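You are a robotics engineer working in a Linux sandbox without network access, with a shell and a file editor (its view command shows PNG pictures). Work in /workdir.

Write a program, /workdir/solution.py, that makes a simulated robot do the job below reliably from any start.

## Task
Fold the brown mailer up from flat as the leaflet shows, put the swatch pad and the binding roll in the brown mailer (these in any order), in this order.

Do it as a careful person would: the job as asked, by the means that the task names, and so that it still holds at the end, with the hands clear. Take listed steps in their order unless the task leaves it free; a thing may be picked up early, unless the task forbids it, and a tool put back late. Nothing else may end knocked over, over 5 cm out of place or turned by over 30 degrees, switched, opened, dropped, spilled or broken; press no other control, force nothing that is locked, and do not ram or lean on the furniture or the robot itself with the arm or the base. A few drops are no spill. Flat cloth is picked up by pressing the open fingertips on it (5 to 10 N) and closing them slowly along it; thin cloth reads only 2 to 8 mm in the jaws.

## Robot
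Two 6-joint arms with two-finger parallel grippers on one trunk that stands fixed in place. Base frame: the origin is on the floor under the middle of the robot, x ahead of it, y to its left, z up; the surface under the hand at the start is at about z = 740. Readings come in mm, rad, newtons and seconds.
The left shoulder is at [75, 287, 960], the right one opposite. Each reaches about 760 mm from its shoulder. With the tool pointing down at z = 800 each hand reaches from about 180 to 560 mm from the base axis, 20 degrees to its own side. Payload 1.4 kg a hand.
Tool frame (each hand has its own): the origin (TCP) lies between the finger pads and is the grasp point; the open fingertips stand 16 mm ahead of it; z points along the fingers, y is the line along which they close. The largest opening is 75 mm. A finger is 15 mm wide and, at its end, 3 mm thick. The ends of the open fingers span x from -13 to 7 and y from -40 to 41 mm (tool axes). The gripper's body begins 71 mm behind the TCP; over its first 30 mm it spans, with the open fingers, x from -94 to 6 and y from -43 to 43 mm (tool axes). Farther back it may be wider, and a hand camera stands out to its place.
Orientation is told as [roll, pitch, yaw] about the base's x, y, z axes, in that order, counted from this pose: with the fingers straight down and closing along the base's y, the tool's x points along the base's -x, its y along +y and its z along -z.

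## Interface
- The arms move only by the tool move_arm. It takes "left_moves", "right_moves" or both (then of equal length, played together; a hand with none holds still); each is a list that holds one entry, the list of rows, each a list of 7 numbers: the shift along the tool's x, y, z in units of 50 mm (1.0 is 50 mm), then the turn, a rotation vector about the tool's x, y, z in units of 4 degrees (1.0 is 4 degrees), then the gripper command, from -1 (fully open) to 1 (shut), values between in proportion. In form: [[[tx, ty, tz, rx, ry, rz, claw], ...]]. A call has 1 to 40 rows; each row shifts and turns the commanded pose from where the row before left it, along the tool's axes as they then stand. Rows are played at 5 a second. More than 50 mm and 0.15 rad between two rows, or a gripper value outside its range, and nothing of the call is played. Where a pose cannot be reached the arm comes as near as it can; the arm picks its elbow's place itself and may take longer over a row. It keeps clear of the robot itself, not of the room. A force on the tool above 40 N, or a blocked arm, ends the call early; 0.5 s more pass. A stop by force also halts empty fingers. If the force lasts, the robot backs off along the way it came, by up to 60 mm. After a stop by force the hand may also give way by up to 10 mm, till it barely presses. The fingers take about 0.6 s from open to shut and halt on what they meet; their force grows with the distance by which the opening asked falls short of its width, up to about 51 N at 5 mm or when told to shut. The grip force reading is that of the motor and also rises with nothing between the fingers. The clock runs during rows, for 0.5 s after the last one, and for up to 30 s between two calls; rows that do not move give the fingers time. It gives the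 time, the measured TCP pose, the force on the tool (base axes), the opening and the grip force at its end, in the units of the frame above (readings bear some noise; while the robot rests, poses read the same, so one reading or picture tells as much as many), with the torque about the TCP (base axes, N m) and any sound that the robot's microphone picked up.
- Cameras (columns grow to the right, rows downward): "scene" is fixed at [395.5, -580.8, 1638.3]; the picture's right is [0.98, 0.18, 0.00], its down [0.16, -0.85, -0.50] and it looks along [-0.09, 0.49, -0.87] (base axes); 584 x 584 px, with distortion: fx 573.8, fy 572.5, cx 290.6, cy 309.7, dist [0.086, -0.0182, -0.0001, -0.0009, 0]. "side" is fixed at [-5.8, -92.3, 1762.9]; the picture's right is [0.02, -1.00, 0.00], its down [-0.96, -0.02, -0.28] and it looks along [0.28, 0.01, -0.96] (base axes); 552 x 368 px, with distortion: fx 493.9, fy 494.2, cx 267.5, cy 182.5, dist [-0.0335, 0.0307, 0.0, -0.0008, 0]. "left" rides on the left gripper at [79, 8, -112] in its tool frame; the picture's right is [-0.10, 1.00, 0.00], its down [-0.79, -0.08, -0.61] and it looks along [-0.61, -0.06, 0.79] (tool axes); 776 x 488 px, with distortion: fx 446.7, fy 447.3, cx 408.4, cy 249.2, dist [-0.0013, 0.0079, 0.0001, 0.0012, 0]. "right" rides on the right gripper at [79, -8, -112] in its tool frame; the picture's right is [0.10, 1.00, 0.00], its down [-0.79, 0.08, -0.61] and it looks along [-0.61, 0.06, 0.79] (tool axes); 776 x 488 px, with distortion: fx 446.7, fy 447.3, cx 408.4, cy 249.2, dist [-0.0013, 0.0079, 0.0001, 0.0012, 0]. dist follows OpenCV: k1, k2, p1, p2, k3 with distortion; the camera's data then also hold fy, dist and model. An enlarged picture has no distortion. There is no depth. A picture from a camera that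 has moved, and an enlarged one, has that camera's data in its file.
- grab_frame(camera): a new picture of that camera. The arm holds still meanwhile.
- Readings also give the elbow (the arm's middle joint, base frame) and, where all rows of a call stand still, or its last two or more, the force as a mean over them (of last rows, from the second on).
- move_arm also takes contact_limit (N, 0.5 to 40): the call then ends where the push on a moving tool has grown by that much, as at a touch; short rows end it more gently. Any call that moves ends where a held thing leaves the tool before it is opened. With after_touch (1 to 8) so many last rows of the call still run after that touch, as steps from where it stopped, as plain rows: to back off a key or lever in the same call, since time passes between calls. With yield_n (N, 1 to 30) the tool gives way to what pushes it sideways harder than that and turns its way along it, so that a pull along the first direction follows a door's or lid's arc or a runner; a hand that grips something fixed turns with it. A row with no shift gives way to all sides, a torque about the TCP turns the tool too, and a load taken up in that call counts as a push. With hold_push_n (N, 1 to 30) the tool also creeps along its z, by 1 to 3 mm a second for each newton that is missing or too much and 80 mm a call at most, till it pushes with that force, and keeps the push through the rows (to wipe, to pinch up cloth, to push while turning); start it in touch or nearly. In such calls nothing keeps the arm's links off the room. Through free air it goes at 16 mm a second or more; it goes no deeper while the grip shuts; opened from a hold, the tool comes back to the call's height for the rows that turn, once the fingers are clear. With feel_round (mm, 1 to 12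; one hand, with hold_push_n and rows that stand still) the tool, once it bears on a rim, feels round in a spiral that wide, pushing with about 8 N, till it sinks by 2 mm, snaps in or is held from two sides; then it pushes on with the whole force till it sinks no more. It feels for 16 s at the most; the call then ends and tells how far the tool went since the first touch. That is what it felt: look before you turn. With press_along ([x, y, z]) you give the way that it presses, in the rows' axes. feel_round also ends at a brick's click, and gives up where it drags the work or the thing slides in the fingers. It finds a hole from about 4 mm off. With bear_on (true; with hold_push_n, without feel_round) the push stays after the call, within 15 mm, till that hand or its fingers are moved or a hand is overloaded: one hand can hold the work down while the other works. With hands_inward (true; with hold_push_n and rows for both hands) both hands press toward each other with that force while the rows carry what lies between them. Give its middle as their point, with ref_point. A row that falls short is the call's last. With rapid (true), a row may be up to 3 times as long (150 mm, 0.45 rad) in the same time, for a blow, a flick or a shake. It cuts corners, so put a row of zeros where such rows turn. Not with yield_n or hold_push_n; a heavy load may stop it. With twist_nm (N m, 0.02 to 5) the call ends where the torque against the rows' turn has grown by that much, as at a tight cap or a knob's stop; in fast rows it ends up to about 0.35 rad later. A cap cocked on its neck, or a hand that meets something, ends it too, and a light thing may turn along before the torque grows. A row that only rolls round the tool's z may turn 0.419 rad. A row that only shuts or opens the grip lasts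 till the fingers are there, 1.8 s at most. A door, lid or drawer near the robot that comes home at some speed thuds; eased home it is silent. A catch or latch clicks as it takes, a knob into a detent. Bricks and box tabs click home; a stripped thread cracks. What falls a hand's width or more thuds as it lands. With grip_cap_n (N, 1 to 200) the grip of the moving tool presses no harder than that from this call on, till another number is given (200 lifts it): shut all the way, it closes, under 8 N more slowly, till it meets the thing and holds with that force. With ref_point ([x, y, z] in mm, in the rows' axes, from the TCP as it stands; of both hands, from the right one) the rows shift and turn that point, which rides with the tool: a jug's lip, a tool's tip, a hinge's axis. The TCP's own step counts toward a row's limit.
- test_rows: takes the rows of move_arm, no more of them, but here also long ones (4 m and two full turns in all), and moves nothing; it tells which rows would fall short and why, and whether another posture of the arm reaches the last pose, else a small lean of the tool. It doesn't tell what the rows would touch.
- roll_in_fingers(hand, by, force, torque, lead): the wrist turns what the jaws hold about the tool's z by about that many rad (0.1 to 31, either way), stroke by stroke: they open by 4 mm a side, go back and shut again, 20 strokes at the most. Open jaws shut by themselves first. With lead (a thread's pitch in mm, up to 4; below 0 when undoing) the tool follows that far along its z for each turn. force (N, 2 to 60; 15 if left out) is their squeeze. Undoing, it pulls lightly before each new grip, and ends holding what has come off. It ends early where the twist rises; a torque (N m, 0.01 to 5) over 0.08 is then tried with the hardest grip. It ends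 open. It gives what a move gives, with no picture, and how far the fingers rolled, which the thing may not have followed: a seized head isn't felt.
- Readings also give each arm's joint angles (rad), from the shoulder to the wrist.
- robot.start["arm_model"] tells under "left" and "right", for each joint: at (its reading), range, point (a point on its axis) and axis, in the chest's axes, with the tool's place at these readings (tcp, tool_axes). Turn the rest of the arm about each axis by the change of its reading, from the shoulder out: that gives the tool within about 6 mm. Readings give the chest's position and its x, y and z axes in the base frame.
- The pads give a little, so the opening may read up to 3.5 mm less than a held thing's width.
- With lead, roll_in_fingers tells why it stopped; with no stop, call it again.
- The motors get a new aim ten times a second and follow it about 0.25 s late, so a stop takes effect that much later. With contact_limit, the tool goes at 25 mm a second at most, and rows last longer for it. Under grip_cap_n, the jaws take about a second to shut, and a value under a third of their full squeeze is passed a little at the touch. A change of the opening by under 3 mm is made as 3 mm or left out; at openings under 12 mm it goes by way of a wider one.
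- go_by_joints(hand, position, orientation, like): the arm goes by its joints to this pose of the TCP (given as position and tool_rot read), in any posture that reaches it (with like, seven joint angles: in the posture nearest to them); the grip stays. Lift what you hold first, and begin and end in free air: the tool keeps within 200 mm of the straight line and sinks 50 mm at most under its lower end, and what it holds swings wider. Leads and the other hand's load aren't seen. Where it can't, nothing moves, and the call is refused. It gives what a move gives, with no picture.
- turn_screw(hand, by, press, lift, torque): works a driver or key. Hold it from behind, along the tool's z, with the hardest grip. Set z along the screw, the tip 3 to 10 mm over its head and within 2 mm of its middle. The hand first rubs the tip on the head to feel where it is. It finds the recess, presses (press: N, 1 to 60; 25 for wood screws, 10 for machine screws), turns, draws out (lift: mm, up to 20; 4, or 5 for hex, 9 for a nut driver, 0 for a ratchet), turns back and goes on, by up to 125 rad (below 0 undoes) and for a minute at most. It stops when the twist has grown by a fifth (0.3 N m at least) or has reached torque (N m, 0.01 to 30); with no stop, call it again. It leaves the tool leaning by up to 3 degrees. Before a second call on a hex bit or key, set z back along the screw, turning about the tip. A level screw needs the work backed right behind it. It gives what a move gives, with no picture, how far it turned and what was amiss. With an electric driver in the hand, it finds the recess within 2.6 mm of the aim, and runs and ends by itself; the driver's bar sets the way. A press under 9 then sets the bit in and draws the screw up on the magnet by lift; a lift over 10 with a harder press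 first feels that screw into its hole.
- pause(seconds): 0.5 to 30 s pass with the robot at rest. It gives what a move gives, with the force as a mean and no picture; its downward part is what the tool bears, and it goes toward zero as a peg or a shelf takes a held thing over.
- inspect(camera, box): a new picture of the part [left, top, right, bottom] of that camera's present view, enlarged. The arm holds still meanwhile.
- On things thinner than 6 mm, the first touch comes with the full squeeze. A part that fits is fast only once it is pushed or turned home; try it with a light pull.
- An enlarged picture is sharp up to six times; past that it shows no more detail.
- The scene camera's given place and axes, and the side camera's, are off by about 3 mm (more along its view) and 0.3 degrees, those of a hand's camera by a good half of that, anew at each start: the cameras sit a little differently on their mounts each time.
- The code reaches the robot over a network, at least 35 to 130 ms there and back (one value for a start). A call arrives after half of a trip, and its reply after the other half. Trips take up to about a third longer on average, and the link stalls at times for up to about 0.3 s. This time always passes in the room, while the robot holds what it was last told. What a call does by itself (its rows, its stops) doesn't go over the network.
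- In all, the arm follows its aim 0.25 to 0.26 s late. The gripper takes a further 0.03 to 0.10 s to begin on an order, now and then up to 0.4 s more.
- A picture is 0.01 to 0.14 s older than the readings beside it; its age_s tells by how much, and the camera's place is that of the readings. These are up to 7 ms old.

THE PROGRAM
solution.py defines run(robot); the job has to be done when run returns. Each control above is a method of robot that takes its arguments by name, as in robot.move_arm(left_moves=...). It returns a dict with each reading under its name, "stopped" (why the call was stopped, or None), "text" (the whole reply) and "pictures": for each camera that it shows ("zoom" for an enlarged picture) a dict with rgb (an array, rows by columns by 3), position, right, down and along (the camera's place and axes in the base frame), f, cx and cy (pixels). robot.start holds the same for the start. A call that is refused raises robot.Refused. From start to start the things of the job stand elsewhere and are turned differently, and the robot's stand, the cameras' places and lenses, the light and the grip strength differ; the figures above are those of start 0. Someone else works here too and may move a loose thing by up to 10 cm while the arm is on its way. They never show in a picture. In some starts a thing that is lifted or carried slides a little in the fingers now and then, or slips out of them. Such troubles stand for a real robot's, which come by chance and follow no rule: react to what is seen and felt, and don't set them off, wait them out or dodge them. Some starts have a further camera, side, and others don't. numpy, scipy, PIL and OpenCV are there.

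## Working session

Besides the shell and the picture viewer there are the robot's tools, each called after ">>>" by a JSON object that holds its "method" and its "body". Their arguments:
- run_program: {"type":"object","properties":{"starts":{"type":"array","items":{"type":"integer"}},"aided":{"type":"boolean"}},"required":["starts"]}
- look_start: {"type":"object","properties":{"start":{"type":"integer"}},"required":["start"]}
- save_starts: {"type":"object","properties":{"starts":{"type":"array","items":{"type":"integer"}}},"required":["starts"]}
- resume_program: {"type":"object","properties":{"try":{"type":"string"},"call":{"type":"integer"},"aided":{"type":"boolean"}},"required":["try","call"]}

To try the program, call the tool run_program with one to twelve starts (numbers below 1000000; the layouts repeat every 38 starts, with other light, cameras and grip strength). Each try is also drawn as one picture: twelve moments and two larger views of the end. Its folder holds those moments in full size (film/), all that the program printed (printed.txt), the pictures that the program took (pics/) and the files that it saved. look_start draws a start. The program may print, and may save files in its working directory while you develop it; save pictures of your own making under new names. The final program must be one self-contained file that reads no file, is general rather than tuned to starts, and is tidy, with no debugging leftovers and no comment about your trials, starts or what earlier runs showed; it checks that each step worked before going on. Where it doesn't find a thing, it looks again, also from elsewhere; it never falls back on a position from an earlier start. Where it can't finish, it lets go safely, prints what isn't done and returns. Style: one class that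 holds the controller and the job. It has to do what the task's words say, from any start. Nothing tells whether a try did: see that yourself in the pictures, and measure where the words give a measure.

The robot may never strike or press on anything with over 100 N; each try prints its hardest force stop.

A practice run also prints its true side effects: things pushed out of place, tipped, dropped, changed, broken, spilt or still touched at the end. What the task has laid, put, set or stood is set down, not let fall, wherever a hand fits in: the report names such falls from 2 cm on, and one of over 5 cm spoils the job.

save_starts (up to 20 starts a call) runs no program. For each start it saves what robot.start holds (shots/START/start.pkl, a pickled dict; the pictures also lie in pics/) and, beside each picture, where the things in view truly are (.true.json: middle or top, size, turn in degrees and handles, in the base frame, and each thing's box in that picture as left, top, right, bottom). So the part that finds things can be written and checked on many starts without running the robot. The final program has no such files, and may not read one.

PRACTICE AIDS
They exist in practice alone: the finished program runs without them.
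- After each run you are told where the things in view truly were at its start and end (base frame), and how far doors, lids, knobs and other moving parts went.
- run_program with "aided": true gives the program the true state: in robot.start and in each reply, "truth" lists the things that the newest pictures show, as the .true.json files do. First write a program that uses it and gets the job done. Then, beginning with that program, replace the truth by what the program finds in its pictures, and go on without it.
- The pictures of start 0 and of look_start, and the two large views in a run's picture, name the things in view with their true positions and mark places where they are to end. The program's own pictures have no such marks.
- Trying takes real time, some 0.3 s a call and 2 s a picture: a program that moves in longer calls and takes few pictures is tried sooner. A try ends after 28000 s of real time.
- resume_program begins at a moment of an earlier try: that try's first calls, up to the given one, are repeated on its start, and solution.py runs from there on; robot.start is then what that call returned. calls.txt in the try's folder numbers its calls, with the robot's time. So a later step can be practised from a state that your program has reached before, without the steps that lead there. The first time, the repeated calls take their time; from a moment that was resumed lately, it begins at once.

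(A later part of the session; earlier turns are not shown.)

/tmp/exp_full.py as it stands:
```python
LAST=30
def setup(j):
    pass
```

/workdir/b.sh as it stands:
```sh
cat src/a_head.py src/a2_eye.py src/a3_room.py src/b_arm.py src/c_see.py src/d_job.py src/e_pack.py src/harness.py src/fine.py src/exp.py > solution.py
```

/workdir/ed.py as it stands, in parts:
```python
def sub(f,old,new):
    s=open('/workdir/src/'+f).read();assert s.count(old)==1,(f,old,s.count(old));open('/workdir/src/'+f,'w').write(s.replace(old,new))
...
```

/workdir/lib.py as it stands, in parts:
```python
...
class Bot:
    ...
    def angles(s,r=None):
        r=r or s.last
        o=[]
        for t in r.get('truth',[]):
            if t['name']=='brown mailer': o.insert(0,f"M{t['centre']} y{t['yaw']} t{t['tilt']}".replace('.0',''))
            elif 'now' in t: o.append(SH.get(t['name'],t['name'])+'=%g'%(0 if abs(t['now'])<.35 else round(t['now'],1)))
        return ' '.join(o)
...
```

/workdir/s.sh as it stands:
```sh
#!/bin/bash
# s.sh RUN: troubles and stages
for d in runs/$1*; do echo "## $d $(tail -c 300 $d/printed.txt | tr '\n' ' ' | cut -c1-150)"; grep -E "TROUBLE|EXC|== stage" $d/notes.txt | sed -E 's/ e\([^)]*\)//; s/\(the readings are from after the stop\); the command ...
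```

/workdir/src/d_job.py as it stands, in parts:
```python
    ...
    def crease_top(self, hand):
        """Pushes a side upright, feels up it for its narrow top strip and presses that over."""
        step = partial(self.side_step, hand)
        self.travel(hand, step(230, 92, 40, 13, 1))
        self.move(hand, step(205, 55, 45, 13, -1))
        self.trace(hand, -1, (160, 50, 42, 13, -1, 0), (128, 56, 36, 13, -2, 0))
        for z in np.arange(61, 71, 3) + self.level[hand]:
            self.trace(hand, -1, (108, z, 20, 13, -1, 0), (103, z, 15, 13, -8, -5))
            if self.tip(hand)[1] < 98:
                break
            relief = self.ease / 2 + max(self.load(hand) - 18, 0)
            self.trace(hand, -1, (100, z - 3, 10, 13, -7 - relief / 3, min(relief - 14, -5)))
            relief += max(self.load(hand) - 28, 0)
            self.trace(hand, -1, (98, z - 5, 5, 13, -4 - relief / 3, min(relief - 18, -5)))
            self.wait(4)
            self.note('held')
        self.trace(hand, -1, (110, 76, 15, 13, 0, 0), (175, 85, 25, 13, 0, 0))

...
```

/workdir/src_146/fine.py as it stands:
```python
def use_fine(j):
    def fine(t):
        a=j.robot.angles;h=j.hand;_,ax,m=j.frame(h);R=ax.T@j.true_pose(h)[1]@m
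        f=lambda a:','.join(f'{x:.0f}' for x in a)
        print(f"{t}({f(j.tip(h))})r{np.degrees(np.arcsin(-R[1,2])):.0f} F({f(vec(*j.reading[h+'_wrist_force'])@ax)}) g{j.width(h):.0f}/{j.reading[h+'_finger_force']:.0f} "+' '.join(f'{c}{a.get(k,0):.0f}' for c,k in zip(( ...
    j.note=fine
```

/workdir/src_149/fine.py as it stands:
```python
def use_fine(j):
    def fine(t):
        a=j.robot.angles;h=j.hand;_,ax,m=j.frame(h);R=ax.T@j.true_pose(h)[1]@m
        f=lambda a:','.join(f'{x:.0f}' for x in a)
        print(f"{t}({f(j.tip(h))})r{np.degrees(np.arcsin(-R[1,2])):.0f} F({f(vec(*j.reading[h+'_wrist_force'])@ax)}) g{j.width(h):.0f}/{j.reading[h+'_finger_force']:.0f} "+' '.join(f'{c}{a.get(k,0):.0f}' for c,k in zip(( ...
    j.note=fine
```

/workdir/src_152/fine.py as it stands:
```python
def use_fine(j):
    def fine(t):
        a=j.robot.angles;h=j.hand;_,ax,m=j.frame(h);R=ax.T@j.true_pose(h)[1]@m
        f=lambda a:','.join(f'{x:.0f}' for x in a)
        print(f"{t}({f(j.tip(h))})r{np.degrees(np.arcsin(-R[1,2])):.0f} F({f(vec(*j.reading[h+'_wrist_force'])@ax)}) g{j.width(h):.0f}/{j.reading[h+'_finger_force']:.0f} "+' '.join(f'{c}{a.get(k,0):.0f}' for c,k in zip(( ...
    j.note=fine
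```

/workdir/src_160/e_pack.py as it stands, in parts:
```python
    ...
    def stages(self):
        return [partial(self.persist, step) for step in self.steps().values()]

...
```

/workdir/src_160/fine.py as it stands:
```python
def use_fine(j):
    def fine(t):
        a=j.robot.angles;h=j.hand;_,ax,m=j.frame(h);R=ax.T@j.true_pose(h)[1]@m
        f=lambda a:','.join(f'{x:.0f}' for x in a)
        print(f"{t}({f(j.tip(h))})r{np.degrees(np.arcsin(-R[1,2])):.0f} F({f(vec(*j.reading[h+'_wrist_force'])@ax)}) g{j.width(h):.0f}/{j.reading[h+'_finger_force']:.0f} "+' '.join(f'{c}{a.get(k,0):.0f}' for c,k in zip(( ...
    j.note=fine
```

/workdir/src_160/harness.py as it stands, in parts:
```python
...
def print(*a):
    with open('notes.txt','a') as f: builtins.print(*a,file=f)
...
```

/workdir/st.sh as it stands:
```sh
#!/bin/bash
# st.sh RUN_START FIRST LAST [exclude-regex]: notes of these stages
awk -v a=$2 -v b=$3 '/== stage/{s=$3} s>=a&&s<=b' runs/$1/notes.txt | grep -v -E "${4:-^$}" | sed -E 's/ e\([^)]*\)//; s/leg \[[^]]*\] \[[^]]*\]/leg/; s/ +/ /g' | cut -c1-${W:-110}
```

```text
truly, at the start (base frame, mm): brown mailer middle [375.0, 282.0, 741.0], turned -65.0 degrees; swatch pad middle [553.0, -21.0, 752.0], turned -98.0 degrees; brown mailer inside top [379.0, 283.0, 743.0], turned -65.0 degrees; binding roll middle [444.0, -37.0, 756.0], turned -51.0 degrees; brown mailer front wall middle [291.0, 242.0, 741.0], turned to 0.0 degrees (shut 90.0, open 0.0); brown mailer left front ear middle [237.0, 359.0, 741.0], turned to -0.0 degrees (shut 90.0, open 0.0); brown mailer left outer wall middle [319.0, 402.0, 741.0], turned to 0.0 degrees (shut 90.0, open 0.0); brown mailer left wall top middle [305.0, 431.0, 741.0], turned to 0.0 degrees (shut 90.0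, open 0.0); brown mailer right front ear middle [347.0, 126.0, 741.0], turned to -0.0 degrees (shut 90.0, open 0.0); brown mailer left inner wall middle [292.0, 460.0, 741.0], turned to 0.0 degrees (shut 90.0, open 0.0); brown mailer back wall middle [459.0, 321.0, 741.0], turned to -0.0 degrees (shut 90.0, open 0.0); tray middle [439.0, -235.0, 767.0], turned -90.0 degrees; brown mailer right outer wall middle [431.0, 162.0, 741.0], turned to 0.0 degrees (shut 90.0, open 0.0); brown mailer left back ear middle [404.0, 437.0, 741.0], turned to 0.0 degrees (shut 90.0, open 0.0); brown mailer right wall top middle [445.0, 132.0, 741.0], turned to 0.0 degrees (shut 90.0, open 0.0); cloth middle [430.0, -579.0, 741.0], its own corners [[295.0, -392.0, 741.0], [296.0, -752.0, 742.0], [556.0, -761.0, 741.0], [555.0, -401.0, 741.0]], 100% lying open
truly, at the end (base frame, mm): brown mailer middle [438.0, 121.0, 741.0], turned -78.0 degrees; swatch pad middle [440.0, 87.0, 755.0], turned -166.0 degrees; brown mailer inside top [442.0, 122.0, 743.0], turned -78.0 degrees; binding roll middle [423.0, 159.0, 759.0], turned -9.0 degrees; brown mailer right lid wing middle [524.0, 23.0, 864.0], turned to -0.7 degrees (shut 90.0, open 0.0); brown mailer right wall top middle [458.0, 23.0, 800.0], turned to 88.9 degrees (shut 90.0, open 0.0); brown mailer right outer wall middle [458.0, 19.0, 771.0], turned to 89.5 degrees (shut 90.0, open 0.0); brown mailer right front ear middle [423.0, 16.0, 769.0], turned to 89.6 degrees (shut 90.0, open 0.0); brown mailer right inner wall middle [457.0, 26.0, 771.0], turned to 90.4 degrees (shut 90.0, open 0.0); brown mailer right back ear middle [493.0, 30.0, 769.0], turned to 89.6 degrees (shut 90.0, open 0.0); brown mailer lid middle [501.0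, 134.0, 862.0], turned to -0.0 degrees (shut 90.0, open 0.0); brown mailer tuck flap middle [501.0, 134.0, 950.0], turned to -0.0 degrees (shut 90.0, open 0.0); tray middle [439.0, -235.0, 767.0], turned -90.0 degrees; brown mailer front wall middle [375.0, 108.0, 770.0], turned to 89.6 degrees (shut 90.0, open 0.0); brown mailer back wall middle [500.0, 134.0, 771.0], turned to 89.9 degrees (shut 90.0, open 0.0); brown mailer left lid wing middle [477.0, 245.0, 864.0], turned to 2.3 degrees (shut 90.0, open 0.0)
truly, parts that move: brown mailer front wall turns from 90 (shut) to 0 (open) degrees: 0 at the start, 0 to 144.1 on the way, 89.6 at the end; brown mailer left front ear turns from 90 (shut) to 0 (open) degrees: -0 at the start, -21.9 to 159.3 on the way, 89.6 at the end; brown mailer left outer wall turns from 90 (shut) to 0 (open) degrees: 0 at the start, 0 to 91.3 on the way, 89.6 at the end; brown mailer left wall top turns from 90 (shut) to 0 (open) degrees: 0 at the start, 0 to 98.8 on the way, 80.3 at the end; brown mailer right front ear turns from 90 (shut) to 0 (open) degrees: -0 at the start, -21.9 to 152.1 on the way, 89.6 at the end; brown mailer left inner wall turns from 90 (shut) to 0 (open) degrees: 0 at the start, -0.1 to 112.4 on the way, 98.9 at the end; brown mailer back wall turns from 90 (shut) to 0 (open) degrees: -0 at the start, -0.2 to 154.7 on the way, 89.9 at the end; brown mailer right outer wall turns from 90 (shut) to 0 (open) degrees: 0 at the start, 0 to 90.9 on the way, 89.5 at the end

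start 660: the program ran to its end; ended at 1238 s after 765 calls; force stops 2, the hardest at 42 N; side effects: none; picture: runs/160_start660/film.png
truly, at the start (base frame, mm): brown mailer middle [280.0, 227.0, 741.0], turned -80.0 degrees; swatch pad middle [390.0, -61.0, 752.0], turned 25.0 degrees; brown mailer inside top [284.0, 228.0, 743.0], turned -80.0 degrees; binding roll middle [257.0, -72.0, 756.0], turned 16.0 degrees; tray middle [339.0, -335.0, 767.0], turned -90.0 degrees; brown mailer left outer wall middle [257.0, 357.0, 741.0], turned to -0.0 degrees (shut 90.0, open 0.0); brown mailer left back ear middle [348.0, 369.0, 741.0], turned to 0.0 degrees (shut 90.0, open 0.0); brown mailer left wall top middle [251.0, 389.0, 741.0], turned to 0.0 degrees (shut 90.0, open 0.0); brown mailer back wall middle [372.0, 243.0, 741.0], turned to -0.0 degrees (shut 90.0, open 0.0); brown mailer left inner wall middle [246.0, 421.0, 741.0], turned to 0.0 degrees (shut 90.0, open 0.0); brown mailer left front ear middle [167.0, 337.0, 741.0], turned to -0.0 degrees (shut 90.0, open 0.0); brown mailer left lid wing middle [444.0, 371.0, 741.0], turned to 0.0 degrees (shut 90.0, open 0.0); brown mailer front wall middle [189.0, 211.0, 741.0], turned to 0.0 degrees (shut 90.0, open 0.0); brown mailer lid middle [462.0, 259.0, 741.0], turned to 0.0 degrees (shut 90.0, open 0.0); green tag middle [505.0, -520.0, 780.0], turned -90.0 degrees; brown mailer right back ear middle [393.0, 116.0, 741.0], turned to 0.0 degrees (shut 90.0, open 0.0)
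truly, at the end (base frame, mm): brown mailer middle [407.0, 130.0, 741.0], turned -79.0 degrees; swatch pad middle [419.0, 98.0, 755.0], turned 11.0 degrees; brown mailer inside top [411.0, 130.0, 743.0], turned -79.0 degrees; binding roll middle [391.0, 173.0, 759.0], turned -3.0 degrees; brown mailer right lid wing middle [497.0, 32.0, 863.0], turned to -0.8 degrees (shut 90.0, open 0.0); brown mailer right wall top middle [426.0, 31.0, 800.0], turned to 83.8 degrees (shut 90.0, open 0.0); brown mailer right outer wall middle [427.0, 28.0, 771.0], turned to 89.5 degrees (shut 90.0, open 0.0); brown mailer right front ear middle [391.0, 24.0, 770.0], turned to 89.6 degrees (shut 90.0, open 0.0); brown mailer right inner wall middle [425.0, 35.0, 772.0], turned to 95.5 degrees (shut 90.0, open 0.0); brown mailer right back ear middle [461.0, 38.0, 770.0], turned to 89.6 degrees (shut 90.0, open 0.0); brown mailer tuck flap middle [481.0, 144.0, 949.0], turned to -0.0 degrees (shut 90.0, open 0.0); brown mailer lid middle [474.0, 143.0, 862.0], turned to -3.4 degrees (shut 90.0, open 0.0); brown mailer front wall middle [344.0, 117.0, 770.0], turned to 89.2 degrees (shut 90.0, open 0.0); brown mailer left lid wing middle [452.0, 254.0, 864.0], turned to 1.7 degrees (shut 90.0, open 0.0); brown mailer back wall middle [470.0, 142.0, 771.0], turned to 89.4 degrees (shut 90.0, open 0.0); brown mailer left wall top middle [387.0, 228.0, 799.0], turned to 92.5 degrees (shut 90.0, open 0.0)
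truly, parts that move: brown mailer left outer wall turns from 90 (shut) to 0 (open) degrees: -0 at the start, -0 to 91.1 on the way, 89.5 at the end; brown mailer left back ear turns from 90 (shut) to 0 (open) degrees: 0 at the start, -57 to 154.5 on the way, 89.6 at the end; brown mailer left wall top turns from 90 (shut) to 0 (open) degrees: 0 at the start, 0 to 99.3 on the way, 92.5 at the end; brown mailer back wall turns from 90 (shut) to 0 (open) degrees: -0 at the start, -0.1 to 154.2 on the way, 89.4 at the end; brown mailer left inner wall turns from 90 (shut) to 0 (open) degrees: 0 at the start, 0 to 110.8 on the way, 86.8 at the end; brown mailer left front ear turns from 90 (shut) to 0 (open) degrees: -0 at the start, -28.9 to 157.4 on the way, 89.6 at the end; brown mailer left lid wing turns from 90 (shut) to 0 (open) degrees: 0 at the start, 0 to 9.1 on the way, 1.7 at the end; brown mailer front wall turns from 90 (shut) to 0 (open) degrees: 0 at the start, 0 to 147.1 on the way, 89.2 at the end
```

```bash
cd /workdir; cmp solution.py final_160.py && echo same; ls runs/160_start443; cat runs/160_start*/printed.txt; wc -l runs/160_start443/calls.txt; sed -n 499,545p src/d_job.py
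```

```text
same
calls.txt
film
film.png
pics
printed.txt
solution.py
Stopped: the tabs of the left side do not click home. Not done: locking the left side; making room for the right side; checking the right back ear; checking the right front ear; raising the right side; locking the right side; bringing the box into reach; packing the binding roll; packing the swatch pad; checking the contents.
1307 runs/160_start443/calls.txt
            self.move(hand, Step(self.tip(hand), push=-force * UP, rows=3))
            self.note(f'press{force}')
        self.move(hand, step(99.5, 66, 0, 0, rows=3), step(100, 82, 0, 0))

    def close_side(self, hand):
        """Rolls a side shut and presses it down till both its tabs have clicked home."""
        self.hold(OTHER[hand], f'{hand} side')
        self.review(hand)
        if self.angles.get(f'{hand} inner', 0) < 45:
            self.crease_top(hand)
        if self.clicks < 2:
            self.angles.update({f'{hand} outer': 50, f'{hand} top': 37, f'{hand} inner': 70})
            self.roll_side(hand)
            self.pinch_side(hand)
            self.press_side(hand, 0)
            if self.clicks == 1:
                self.press_side(hand, 25)
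            self.move(hand, self.side_step(hand, 130, 130, 10, 0))
            self.park(hand)
        if self.clicks < 2:
            raise Trouble(f'the tabs of the {hand} side do not click home')
        self.angles.update({f'{hand} {panel}': 90 for panel in ('outer', 'top', 'inner')},
                           front=88, back=88)
        self.review(hand)
```

View /workdir/runs/160_start443/film.png

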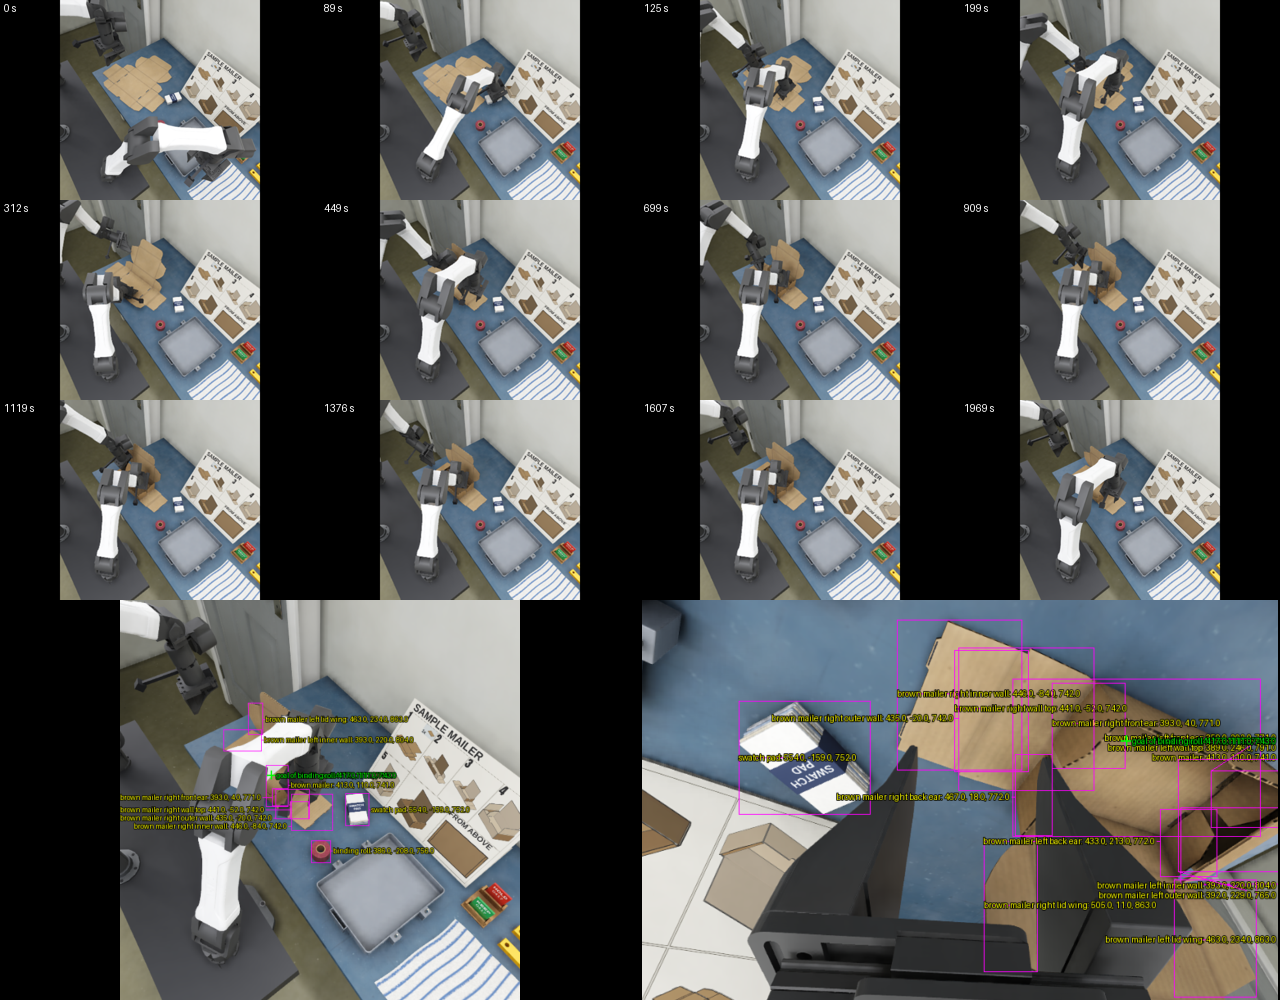

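```bash
cd /workdir && sed -n '700,790p' runs/160_start443/calls.txt | cut -c1-170; grep -n -i "click\|stop" runs/160_start443/calls.txt | cut -c1-200 | head; ls runs/160_start443/pics | wc -l; ls runs/160_start443/pics | tail -50 | tr '\n' ' '
```

```text
700 1193.3 s move_arm
701 1194.8 s move_arm
702 1195.8 s move_arm
703 1197.3 s move_arm
704 1198.1 s go_by_joints
705 1199.0 s move_arm
706 1200.6 s move_arm
707 1202.1 s move_arm
708 1205.0 s move_arm
709 1205.8 s move_arm
710 1205.9 s grab_frame
711 1207.8 s move_arm
712 1209.2 s move_arm
713 1210.1 s move_arm
714 1210.9 s move_arm
715 1211.7 s move_arm
716 1212.6 s move_arm
717 1213.4 s move_arm
718 1214.3 s move_arm
719 1215.1 s move_arm
720 1216.0 s move_arm
721 1217.0 s move_arm
722 1218.0 s move_arm
723 1219.3 s move_arm
724 1220.5 s move_arm
725 1221.8 s move_arm
726 1223.0 s move_arm
727 1223.8 s move_arm
728 1224.0 s grab_frame
729 1227.1 s move_arm
730 1228.5 s move_arm
731 1230.2 s move_arm
732 1231.7 s move_arm
733 1232.9 s move_arm
734 1234.6 s move_arm
735 1236.4 s move_arm
736 1238.1 s move_arm
737 1239.5 s move_arm
738 1240.7 s move_arm
739 1241.7 s move_arm
740 1243.5 s move_arm
741 1245.1 s pause
742 1246.2 s move_arm
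743 1247.6 s move_arm
744 1249.2 s move_arm
745 1250.7 s move_arm
746 1251.9 s move_arm
747 1253.2 s move_arm
748 1254.4 s move_arm
749 1255.6 s move_arm
750 1256.9 s move_arm
751 1258.3 s move_arm
752 1261.2 s move_arm
753 1262.5 s move_arm
754 1264.2 s move_arm
755 1265.3 s move_arm
756 1266.1 s move_arm
757 1266.9 s move_arm
758 1267.8 s move_arm
759 1268.6 s move_arm
760 1269.5 s move_arm
761 1270.3 s move_arm
762 1271.5 s move_arm
763 1272.8 s move_arm
764 1274.2 s move_arm
765 1275.3 s move_arm
766 1276.7 s move_arm
767 1277.6 s move_arm
768 1279.2 s move_arm
769 1280.7 s move_arm
770 1283.5 s move_arm
771 1284.4 s move_arm
772 1284.5 s grab_frame
773 1286.4 s move_arm
774 1287.9 s move_arm
775 1288.7 s move_arm
776 1289.5 s move_arm
777 1290.4 s move_arm
778 1291.2 s move_arm
779 1292.0 s move_arm
780 1292.9 s move_arm
781 1293.7 s move_arm
782 1294.5 s move_arm
783 1295.8 s move_arm
784 1297.0 s move_arm
785 1297.9 s move_arm
786 1298.0 s grab_frame
787 1301.2 s move_arm
788 1302.7 s move_arm
789 1304.3 s move_arm
790 1305.8 s move_arm
194
446_left.json 446_left.png 450_left.json 450_left.png 463_left.json 463_left.png 466_left.json 466_left.png 468_left.json 468_left.png 509_left.json 509_left.png 515_left.json 515_left.png 529_left.json 529_left.png 531_left.json 531_left.png 568_left.json 568_left.png 574_right.json 574_right.png 589_left.json 589_left.png 591_left.json 591_left.png 630_left.json 630_left.png 632_left.json 632_left.png 704_left.json 704_left.png 718_left.json 718_left.png 764_right.json 764_right.png 782_left.json 782_left.png 827_left.json 827_left.png 841_left.json 841_left.png 887_right.json 887_right.png 901_left.json 901_left.png 947_left.json 947_left.png 962_left.json 962_left.png 
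```

```bash
cd /workdir && grep -l "do not click" runs/14[3-9]*/notes.txt runs/15*/notes.txt | while read f; do echo $f $(grep -c "do not click" $f); done; grep -n "self.ease\|self.caution" src/*.py; grep -n "def recover" -A28 src/*.py
```

```text
runs/146_start125/notes.txt 1
runs/151_start240/notes.txt 2
runs/152_start243/notes.txt 1
runs/155_start2002/notes.txt 1
runs/155_start6006/notes.txt 1
src/b_arm.py:13:        self.attempt = self.clicks = self.caution = self.ease = 0
src/b_arm.py:211:        self.caution = min(self.caution + 12 * ('reach' in stop), 36)
src/b_arm.py:212:        self.ease = min(self.ease + 2.5 * ('force' in stop), 7.5)
src/c_see.py:24:        nearest = self.shoulder(hand) + (150 + self.caution, 0, 0)
src/c_see.py:30:                if (self.room(hand, [nearer]) > 20 + self.caution / 2
src/d_job.py:132:                down -= max(self.bearing(hand) - 26 + self.ease, 0)
src/d_job.py:148:            down = 10 + np.clip(0.8 * (22 - self.ease - self.bearing(hand)), -6, 14)
src/d_job.py:151:            stood, down = standing(), regulated(down, 22 - self.ease)
src/d_job.py:446:            relief = self.ease / 2 + max(self.load(hand) - 18, 0)
src/d_job.py:46:    def recover(self):
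src/d_job.py-47-        """Takes both hands out of the work, the one that holds it last."""
src/d_job.py-48-        for hand in sorted(HANDS, key=self.holding.__contains__):
src/d_job.py-49-            with suppress(Trouble):
src/d_job.py-50-                if hand in self.holding or self.tip(hand)[2] < 125 or self.tip(hand)[0] > 0:
src/d_job.py-51-                    self.withdraw(hand)
src/d_job.py-52-                self.fly(hand, OVERVIEW)
src/d_job.py-53-
src/d_job.py-54-    def hold(self, hand, name):
src/d_job.py-55-        """Pins the mailer's floor to the table, and draws the mailer home if it has wandered."""
src/d_job.py-56-        step = HOLDS[name]
src/d_job.py-57-        if self.holding.get(hand) == name and self.near_home():
src/d_job.py-58-            return
src/d_job.py-59-        self.unhold()
src/d_job.py-60-        self.travel(hand, Step(step.point + (-30, 10, 85), step.turn, step.opening))
src/d_job.py-61-        if self.land(hand, Step(step.point, step.turn)) > 15:
src/d_job.py-62-            raise Trouble('the fingers do not come down on the floor of the mailer')
src/d_job.py-63-        if not self.near_home():
src/d_job.py-64-            self.slide({hand: Step(self.tip(hand), step.turn)}, self.home)
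src/d_job.py-65-        point, push = self.tip(hand), step.push + 8 * UP
src/d_job.py-66-        for _ in range(4):
src/d_job.py-67-            self.move(hand, Step(point, push=push, rows=3))
src/d_job.py-68-            self.note('hold')
src/d_job.py-69-            lacking = -step.push[2] - self.bearing(hand)
src/d_job.py-70-            if -8 < lacking < 2:
src/d_job.py-71-                break
src/d_job.py-72-            push = push - np.clip(lacking, -4, 6) * UP
src/d_job.py-73-        self.holding[hand] = name
src/d_job.py-74-
```

```bash
cd /workdir && cat > src/exp.py <<'E'
LAST=15
def setup(j):
    st=j.stages();st[15]=partial(j.persist,partial(j.close_side,'left'),2);j.stages=lambda:st
E
sh b.sh; for r in 151_start240 155_start6006; do echo "## $r"; awk '/== stage/{s=$3} s==15||s==20' runs/$r/notes.txt | sed -E 's/ e\([^)]*\)//; s/ +/ /g' | cut -c1-105 | grep -B20 -m1 "do not click"; done; W=105 ./st.sh 155_start4004 15 15 | tail -24
```

```text
## 151_start240
[1037] 98,63: r(-12,96,58) F(4,-1,6) g18/9 Ro=88 Rt=86 Ri=52 M[1 3 0] 
[1042] held: r(-13,95,56) F(2,0,5) g13/10 Ri=62 M[1 3 0] 
[1044] brush: r(-10,117,76) F(1,-1,0) g12/0 Ro=55 Rt=51 Ri=35 M[1 3 0] 
[1045] 110,76: r(-11,116,76) F(2,-2,0) g12/0 M[1 3 0] 
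[1047] 175,85: r(-11,181,84) F(4,-2,-1) g12/0 Ro=52 Rt=48 M[1 3 0] 
[1051] 150,66: r(-12,171,44) F(-2,1,1) g66/0 M[1 3 0] 
[1052] 122,74: r(-12,141,53) F(-1,0,0) g63/0 M[1 3 0] 
[1054] 104,77: r(-11,119,61) F(1,1,0) g57/0 Ro=56 M[1 3 0] 
[1055] 86,76: r(-12,100,63) F(-2,3,0) g50/0 Ro=70 M[1 3 0] 
[1056] 68,70: r(-12,84,62) F(-4,5,1) g44/1 Ro=89 M[1 3 0] 
[1057] 67,59: r(-13,84,53) F(-4,3,1) g44/0 Ro=86 Rt=62 Ri=39 M[1 3 0] 
[1059] 69,43: r(-13,84,42) F(-2,3,3) g36/1 Ro=89 Rt=76 Ri=49 M[1 3 0] 
[1060] 73,30: r(-11,86,34) F(-2,4,1) g33/1 Rt=88 Ri=53 M[1 3 0] 
[1061] 85,23: r(-11,93,30) F(1,-3,6) g20/5 Rt=97 Ri=63 M[1 3 0] 
[1066] pinch: r(-12,91,30) F(-1,5,10) g16/49 Ro=90 Rt=79 Ri=87 M[1 3 0] 
[1073] pinch: r(-15,95,17) F(2,0,3) g8/58 Rt=68 Ri=112 M[2 3 0] 
[1078] regrip: r(-16,94,17) F(2,-1,1) g9/37 M[2 3 0] 
[1079] slide26: r(-18,95,13) F(1,-1,27) g9/36 M[2 3 0] 
[1093] press14: r(-11,97,64) F(1,-1,16) g0/43 Ri=109 M[2 3 0] 
[1094] press22: r(-13,99,62) F(0,0,23) g0/43 M[2 3 0] 
[1098] TROUBLE the tabs of the right side do not click home: r(-71,218,149) F(3,-2,0) g0/44 M[2 3 0] 
## 155_start6006
[1028] 150,66: r(-12,173,44) F(-1,-1,1) g66/0 
[1030] 122,74: r(-13,142,53) F(-1,1,0) g63/0 Ro=55 
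[1031] 104,77: r(-12,121,59) F(1,0,0) g57/0 Ro=66 Rt=58 
[1033] 86,76: r(-13,99,63) F(-1,2,0) g50/0 Ro=76 Rt=62 
[1034] 68,70: r(-13,85,61) F(-1,2,1) g44/1 Ro=90 
[1036] 67,59: r(-12,84,53) F(-2,1,2) g44/0 Rt=79 
[1037] 69,43: r(-12,85,42) F(-1,3,3) g37/0 Rt=99 Ri=18 
[1038] 73,30: r(-12,88,35) F(-3,3,5) g32/1 Ri=36 
[1039] 85,23: r(-10,94,29) F(0,-2,5) g21/2 Ri=58 
[1043] pinch: r(-12,94,30) F(-2,5,9) g17/50 Rt=85 Ri=78 
[1051] pinch: r(-12,97,21) F(2,2,4) g8/58 Rt=69 Ri=111 back=87 
[1057] regrip: r(-13,98,27) F(-2,2,0) g9/37 
[1058] slide26: r(-14,101,25) F(-1,1,28) g9/36 
[1060] slide22: r(-14,102,23) F(-1,0,28) g9/37 Rt=70 Ri=110 
[1061] slide19: r(-14,103,21) F(-2,0,29) g9/36 
[1062] slide17: r(-14,103,20) F(-1,1,31) g9/36 
[1063] slide15: r(-14,103,20) F(-2,-1,30) g9/37 
[1064] slide13: r(-14,103,20) F(-2,0,31) g9/36 
[1079] press14: r(-11,100,63) F(-2,1,15) g0/41 
[1080] press22: r(-11,100,63) F(-1,0,24) g0/42 
[1084] TROUBLE the tabs of the right side do not click home: r(-71,220,150) F(0,0,-2) g0/42 
[1006] held: l(-10,104,64) F(-2,7,25) g13/0 
[1007] 108,67: l(-13,114,68) F(1,0,0) g13/0 Lo=80 Lbe=92 Lt=60 Lfe=95 
[1008] 103,67: l(-17,96,70) F(-2,1,0) g13/0 Lo=90 Lt=63 Li=4 
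[1009] 110,76: l(-14,116,75) F(1,0,-2) g13/0 Lo=71 
[1012] 175,85: l(-12,180,85) F(-2,-1,1) g13/0 Lo=52 Lt=55 
[1015] 150,66: l(-13,173,42) F(0,0,0) g66/0 
[1017] 122,74: l(-13,142,54) F(1,3,-1) g63/0 Lo=60 
[1018] 104,77: l(-13,122,59) F(1,1,-1) g57/0 Lo=72 Lt=58 
[1019] 86,76: l(-13,100,62) F(1,1,0) g50/0 Lo=83 Lt=62 
[1021] 68,70: l(-13,86,58) F(1,4,0) g44/2 Lo=90 Lt=75 Li=7 
[1022] 67,59: l(-13,84,53) F(0,2,0) g44/1 Lt=89 Li=9 
[1023] 69,43: l(-12,86,41) F(-2,1,5) g37/2 Lt=99 Li=26 
[1024] 73,30: l(-12,88,33) F(-2,2,4) g32/2 Li=46 
[1026] 85,23: l(-12,94,29) F(-1,0,17) g22/20 Li=60 
[1027] brush: l(-8,89,32) F(0,-2,2) g22/6 Lo=89 Lbe=90 Lt=82 Lfe=91 Li=82 M[ 0 -8 0] 
[1031] pinch: l(-12,94,28) F(1,0,2) g8/57 back=88 Lt=71 Li=109 M[ 0 -8 0] 
[1035] regrip: l(-14,96,26) F(1,-1,1) g9/33 Lt=78 Li=103 M[ 0 -8 0] 
[1036] slide26: l(-12,96,26) F(1,-1,25) g9/34 M[ 0 -8 0] 
[1038] slide22: l(-12,96,25) F(-3,-1,25) g9/34 Lt=80 Li=101 M[ 0 -8 0] 
[1039] slide19: l(-12,96,24) F(-4,-1,30) g9/34 M[ 0 -8 0] CLICKCLICK
[1052] press14: l(-9,102,66) F(0,-1,18) g0/43 Li=99 M[ 0 -8 0] 
[1053] press22: l(-9,102,64) F(-1,-1,25) g0/43 M[ 0 -8 0] 
[1057] true: l(-69,219,151) F(2,0,0) g0/43 M[ 0 -8 0] 
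[1059] look72 n160 a1.00 : l(-70,224,151) F(-2,0,0) g0/43 M[ 0 -3 0] 
```

>>> {"method": "run_program", "body": {"starts": [443], "aided": true}}

```text
start 443: the program ran to its end; ended at 1071 s after 589 calls; force stops 0; side effects: mailer is still touched; picture: runs/161_start443/film.png
truly, at the start (base frame, mm): brown mailer middle [410.0, 125.0, 741.0], turned -78.0 degrees; swatch pad middle [557.0, -105.0, 752.0], turned 164.0 degrees; brown mailer inside top [414.0, 126.0, 743.0], turned -78.0 degrees; binding roll middle [386.0, -208.0, 756.0], turned 56.0 degrees; tray middle [439.0, -385.0, 767.0], turned -90.0 degrees; brown mailer front wall middle [320.0, 105.0, 741.0], turned to 0.0 degrees (shut 90.0, open 0.0); brown mailer left front ear middle [293.0, 231.0, 741.0], turned to 0.0 degrees (shut 90.0, open 0.0); brown mailer left outer wall middle [382.0, 254.0, 741.0], turned to 0.0 degrees (shut 90.0, open 0.0); brown mailer left wall top middle [375.0, 286.0, 741.0], turned to 0.0 degrees (shut 90.0, open 0.0); cloth middle [430.0, -729.0, 741.0], its own corners [[295.0, -542.0, 741.0], [296.0, -902.0, 742.0], [556.0, -911.0, 741.0], [555.0, -551.0, 741.0]], 100% lying open; green tag middle [605.0, -570.0, 780.0], turned -90.0 degrees; brown mailer right front ear middle [348.0, -20.0, 741.0], turned to -0.0 degrees (shut 90.0, open 0.0); brown mailer left inner wall middle [368.0, 317.0, 741.0], turned to 0.0 degrees (shut 90.0, open 0.0); brown mailer back wall middle [501.0, 145.0, 741.0], turned to 0.0 degrees (shut 90.0, open 0.0); brown mailer right outer wall middle [439.0, -5.0, 741.0], turned to 0.0 degrees (shut 90.0, open 0.0); brown mailer left back ear middle [472.0, 270.0, 741.0], turned to 0.0 degrees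 (shut 90.0, open 0.0)
truly, at the end (base frame, mm): brown mailer middle [442.0, 133.0, 741.0], turned -81.0 degrees; swatch pad middle [553.0, -161.0, 752.0], turned -119.0 degrees; brown mailer inside top [445.0, 133.0, 743.0], turned -81.0 degrees; binding roll middle [386.0, -208.0, 756.0], turned 56.0 degrees; brown mailer right back ear middle [493.0, 40.0, 770.0], turned to 91.4 degrees (shut 90.0, open 0.0); brown mailer back wall middle [506.0, 143.0, 771.0], turned to 88.1 degrees (shut 90.0, open 0.0); brown mailer right front ear middle [421.0, 28.0, 770.0], turned to 88.8 degrees (shut 90.0, open 0.0); brown mailer front wall middle [377.0, 122.0, 770.0], turned to 88.0 degrees (shut 90.0, open 0.0); brown mailer right outer wall middle [462.0, 2.0, 742.0], turned to 0.1 degrees (shut 90.0, open 0.0); brown mailer right wall top middle [467.0, -30.0, 742.0], turned to -0.0 degrees (shut 90.0, open 0.0); brown mailer lid middle [508.0, 143.0, 862.0], turned to 0.7 degrees (shut 90.0, open 0.0); brown mailer left inner wall middle [427.0, 228.0, 771.0], turned to 87.2 degrees (shut 90.0, open 0.0); brown mailer right lid wing middle [526.0, 31.0, 864.0], turned to -1.0 degrees (shut 90.0, open 0.0); brown mailer left back ear middle [462.0, 237.0, 770.0], turned to 89.5 degrees (shut 90.0, open 0.0); brown mailer left outer wall middle [425.0, 235.0, 771.0], turned to 89.5 degrees (shut 90.0, open 0.0); brown mailer left wall top middle [426.0, 232.0, 799.0], turned to 92.1 degrees (shut 90.0, open 0.0)
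truly, parts that move: brown mailer front wall turns from 90 (shut) to 0 (open) degrees: 0 at the start, 0 to 146.9 on the way, 88 at the end; brown mailer left front ear turns from 90 (shut) to 0 (open) degrees: 0 at the start, -27.9 to 159 on the way, 89.5 at the end; brown mailer left outer wall turns from 90 (shut) to 0 (open) degrees: 0 at the start, 0 to 91 on the way, 89.5 at the end; brown mailer left wall top turns from 90 (shut) to 0 (open) degrees: 0 at the start, 0 to 98.9 on the way, 92.1 at the end; brown mailer right front ear turns from 90 (shut) to 0 (open) degrees: -0 at the start, -27.9 to 149.2 on the way, 88.8 at the end; brown mailer left inner wall turns from 90 (shut) to 0 (open) degrees: 0 at the start, 0 to 106.1 on the way, 87.2 at the end; brown mailer back wall turns from 90 (shut) to 0 (open) degrees: 0 at the start, -0.2 to 154.5 on the way, 88.1 at the end; brown mailer right outer wall turns from 90 (shut) to 0 (open) degrees: 0 at the start, 0 to 0.4 on the way, 0.1 at the end
```

```bash
cd /workdir && cp final_160.py solution.py; ./s.sh 161; W=110 ./st.sh 161_start443 14 15 'saw|leg|true|slid:|hold:' | tail -110
```

```text
## runs/161_start443 
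  s2 [186] the rim of the front wall slips off the finger: l(-73,64,93) g75/0   
  s2 [228] the rim of the front wall slips off the finger: l(-74,66,92) g75/0   
  s3 [336] the rim of the back wall slips off the finger: l(61,115,81) g75/0   
  last stage 16 at 1070.8
== stage 14 at 944.8
[946] look66 n206 a0.99 Lo:0/0 Lt:0/0: l(-72,219,149) F(1,-1,0) g75/0 
[948] look67 n50 a0.98 : l(-17,188,100) F(-1,0,2) g75/0 
[957] rim 2.9: l(-18,189,12) F(1,12,10) g75/0 
[958] lift3 0: l(-18,188,13) F(2,8,-2) g75/0 
[959] lift6 -0: l(-18,188,16) F(1,8,-1) g75/0 Lo=2 
[960] lift12 -0: l(-18,187,23) F(0,9,0) g75/0 Lt=2 Li=2 
[961] lift22 1: l(-18,185,32) F(-1,7,-1) g75/0 Lo=4 Lt=7 Li=6 
[962] lift31 1: l(-17,181,42) F(-1,9,2) g75/0 Lt=12 Li=12 back=88 
[964] lift38 2: l(-18,177,49) F(2,8,1) g75/0 Lt=18 Li=15 
[965] lift43 -2: l(-16,169,55) F(1,5,0) g75/0 Lo=2 Lt=30 
[966] lift47 -6: l(-16,160,59) F(0,3,0) g75/0 Lt=41 
[971] held: l(-16,156,60) F(1,3,1) g75/0 Lt=45 
[972] free: l(-17,215,59) F(-2,-1,0) g75/0 Lo=0 Lt=22 Li=4 
[980] under 3.4: l(-18,179,34) F(-1,0,2) g75/0 
[982] up196: l(-19,162,39) F(1,2,0) g75/0 Lo=3 Lt=26 
[983] up178: l(-19,144,51) F(-1,3,-1) g75/0 Lo=11 Lt=33 Li=7 
[985] up168: l(-19,136,66) F(1,5,-1) g75/1 Lo=24 
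[986] up152: l(-18,120,81) F(0,4,0) g75/0 Lo=43 
[988] up130: l(-19,97,94) F(-1,1,-2) g75/0 Lo=68 Lt=28 Li=6 
[990] up108: l(-18,74,99) F(1,2,0) g75/0 Lo=87 
[1000] look68 n223 a0.98 Lo:47/87 Lt:21/23: l(-68,219,150) F(1,-1,0) g75/0 
== stage 15 at 1000.5
[1003] look69 n224 a0.98 : l(-68,220,150) F(1,0,0) g75/0 
[1008] 160,50: l(-13,162,49) F(1,1,0) g13/0 Lo=48 
[1010] 128,56: l(-13,125,62) F(-1,3,5) g13/1 Lo=77 
[1011] 108,64: l(-13,110,66) F(-2,1,5) g13/0 Lo=90 Lt=27 
[1013] 103,64: l(-13,107,66) F(-1,8,13) g12/0 Lfe=105 Lt=49 Lbe=106 
[1014] 100,61: l(-12,105,64) F(0,7,18) g12/0 Lt=87 
[1015] 98,59: l(-12,104,62) F(-2,5,26) g12/0 Lt=95 Li=2 
[1020] held: l(-12,104,62) F(-1,5,24) g12/0 
[1021] 108,67: l(-12,113,68) F(-1,0,0) g13/0 Lfe=95 Lo=82 Lt=60 Lbe=95 
[1022] 103,67: l(-15,95,70) F(1,1,1) g13/0 Lo=90 Lt=65 Li=5 
[1024] 110,76: l(-14,116,76) F(-1,0,0) g13/0 Lo=71 
[1026] 175,85: l(-12,181,84) F(0,0,0) g13/0 Lo=52 Lt=55 
[1030] 150,66: l(-12,171,42) F(1,2,-1) g66/0 
[1032] 122,74: l(-13,141,52) F(2,1,-1) g63/0 Lo=63 
[1033] 104,77: l(-14,120,59) F(-1,0,2) g57/0 Lo=74 Lt=57 
[1034] 86,76: l(-14,100,63) F(1,2,0) g50/0 Lo=83 Lt=62 
[1036] 68,70: l(-14,86,59) F(-1,4,0) g44/1 Lo=91 Lt=74 Li=7 
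[1038] 67,59: l(-14,85,52) F(-1,1,1) g44/0 Lt=90 Li=9 
[1039] 69,43: l(-13,88,40) F(-2,2,5) g35/1 Lt=99 Li=29 
[1041] 73,30: l(-12,89,32) F(-2,3,2) g32/2 Lfe=93 Li=46 Lbe=93 
[1042] 85,23: l(-12,95,28) F(-5,0,12) g23/7 Li=60 
[1046] pinch: l(-11,99,28) F(-1,3,11) g9/53 Lfe=90 Lt=74 Li=106 Lbe=90 
[1050] regrip: l(-12,100,27) F(0,-1,1) g9/30 Lt=79 Li=101 
[1052] slide26: l(-13,102,25) F(0,-1,26) g9/30 CLICKCLICK
[1065] press14: l(-12,98,66) F(0,-1,15) g0/40 Lt=86 Li=94 
[1066] press22: l(-13,98,65) F(0,0,21) g0/40 Lt=93 Li=87 
[1071] look70 n166 a1.00 : l(-70,223,148) F(1,0,-1) g0/40 
```

```bash
cd /workdir; W=100 ./st.sh 151_start231 15 15 'saw|leg|true|slid:|hold:' | head -32; echo; awk '/== stage/{s=$3} s==20' runs/151_start240/notes.txt | sed -E 's/ e\([^)]*\)//; s/ +/ /g' | cut -c1-100 | grep -v "slid:\|hold:\|true" | sed -n '1,16p'
```

```text
== stage 15 at 743.7
[746] look56 n197 a0.98 : l(-69,220,149) F(-2,0,0) g75/0 
[751] 160,50: l(-11,161,48) F(1,0,-1) g14/0 Lo=49 
[753] 128,56: l(-12,122,62) F(1,2,5) g14/2 Lo=85 
[754] 108,65: l(-13,113,66) F(-3,8,15) g13/0 Lt=4 Lfe=97 Lo=91 Lbe=98 
[755] 103,65: l(-10,117,66) F(-3,17,18) g12/0 Lt=19 Lfe=113 Lbe=117 
[756] 100,62: l(-9,110,64) F(-2,12,25) g13/0 Li=17 Lt=82 
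[758] 98,60: l(-11,108,62) F(-1,9,28) g13/0 Li=14 Lt=85 Lbe=115 
[762] held: l(-11,108,62) F(-1,8,26) g13/0 Lbe=113 
[764] 108,68: l(-11,111,68) F(3,0,1) g14/0 Li=24 Lt=54 Lfe=94 Lo=87 Lbe=96 
[765] 103,68: l(-11,104,67) F(0,7,3) g14/3 Li=26 Lt=57 Lo=91 
[766] 100,65: l(-9,100,67) F(-1,7,20) g14/1 Lt=66 
[767] 98,63: l(-11,98,65) F(-1,4,25) g14/0 Lt=71 
[772] held: l(-11,98,65) F(-1,3,26) g14/0 
[773] 108,71: l(-11,111,71) F(0,-1,2) g14/0 Lt=57 Lo=76 
[774] 103,71: l(-13,92,73) F(-2,1,1) g14/0 Lt=54 Lo=89 
[775] 110,76: l(-13,114,75) F(-1,0,0) g14/0 Li=33 Lt=59 Lo=63 
[778] 175,85: l(-10,180,83) F(-2,-1,-1) g14/0 Li=30 Lt=49 Lo=52 
[781] 150,66: l(-12,170,42) F(1,0,-1) g66/0 
[783] 122,74: l(-12,140,51) F(1,1,-1) g66/0 Lo=59 
[784] 104,77: l(-12,119,58) F(1,2,0) g59/0 Lt=52 Lo=68 
[786] 86,76: l(-12,99,62) F(2,1,-1) g50/0 Lo=79 
[787] 68,70: l(-12,89,57) F(-1,6,2) g44/2 Li=32 Lt=57 Lo=91 
[789] 67,59: l(-11,88,50) F(2,2,0) g41/1 Li=38 Lt=71 
[791] 69,43: l(-11,89,40) F(-1,3,4) g36/1 Li=47 Lt=85 
[792] 73,30: l(-12,91,32) F(-2,3,2) g32/2 Lt=97 Lbe=94 
[793] 85,23: l(-12,95,28) F(-3,2,16) g23/11 Li=60 Lfe=92 
[797] pinch: l(-10,101,29) F(0,4,14) g9/54 Li=108 Lt=72 Lfe=90 Lbe=90 
[801] regrip: l(-10,101,28) F(-1,1,1) g9/26 Li=110 Lt=70 back=87 
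[803] slide26: l(-8,103,26) F(2,0,26) g9/28 Li=102 Lt=79 
[804] slide22: l(-9,104,24) F(0,0,27) g9/26 CLICKCLICK
[816] press14: l(-8,95,65) F(0,1,16) g0/42 Li=89 Lt=92 

== stage 20 at 994.8
[997] look69 n216 a0.97 : r(-71,219,152) F(-2,2,0) g75/0 M[0 3 0] 
[1002] 160,50: r(-11,163,51) F(-1,2,1) g13/0 Ro=45 M[0 3 0] 
[1004] 128,56: r(-11,130,60) F(-3,1,0) g13/0 Ro=69 Ri=34 M[0 3 0] 
[1005] 108,59: r(-10,113,63) F(-4,3,2) g13/0 Ro=87 M[0 3 0] 
[1006] 103,59: r(-12,105,64) F(1,7,11) g13/0 Ro=90 Rt=8 Rbe=90 M[0 3 0] 
[1008] 100,56: r(-12,105,64) F(-1,9,26) g13/0 Rfe=92 Rbe=92 M[0 3 0] 
[1009] 98,54: r(-13,107,60) F(-2,7,27) g13/0 M[0 3 0] 
[1013] held: r(-12,107,60) F(-2,7,27) g13/0 M[0 3 0] 
[1015] 108,62: r(-9,111,64) F(1,0,1) g13/0 Rfe=89 Ro=88 Rt=4 Rbe=90 M[0 3 0] 
[1016] 103,62: r(-12,105,65) F(-2,9,6) g13/0 Ro=90 Rt=7 M[0 3 0] 
[1017] 100,59: r(-12,105,65) F(-3,9,21) g13/0 Rt=10 M[0 3 0] 
[1018] 98,57: r(-12,106,63) F(-2,7,26) g13/0 M[0 3 0] 
[1023] held: r(-12,106,63) F(-1,7,26) g13/0 M[1 3 0] 
[1024] 108,65: r(-10,113,65) F(-2,2,0) g13/0 Ro=86 Rt=4 M[1 3 0] 
[1025] 103,65: r(-13,105,65) F(-3,9,5) g13/0 Ro=90 Rt=8 M[1 3 0] 
```

```bash
cd /workdir && cp /tmp/exp_full.py src/exp.py && cat > e162.py <<'E'
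from ed import *
sub('d_job.py','''        if self.angles.get(f'{hand} inner', 0) < 45:
            self.crease_top(hand)''','''        if self.angles.get(f'{hand} inner', 0) < 45 or (self.attempt and self.attempt % 2 == 0):
            self.crease_top(hand)''')
sub('d_job.py','np.arange(61, 71, 3) + self.level[hand]','np.arange(61 - self.attempt % 3, 71, 3) + self.level[hand]')
E
python3 e162.py && python3 final.py && python3 lint.py solution.py; diff solution.py final_160.py; python3 -c "import runpy;print('run' in runpy.run_path('solution.py'))"; grep -n "open(\|pickle\|truth\|\.note(" solution.py | head; cp solution.py final_162.py
```

```text
1954 lines; 0 over 100
unused def run
unused def __init__
undefined set()
undefined attrs set()
1478c1478
<         for z in np.arange(61 - self.attempt % 3, 71, 3) + self.level[hand]:
---
>         for z in np.arange(61, 71, 3) + self.level[hand]:
1538c1538
<         if self.angles.get(f'{hand} inner', 0) < 45 or (self.attempt and self.attempt % 2 == 0):
---
>         if self.angles.get(f'{hand} inner', 0) < 45:
True
```

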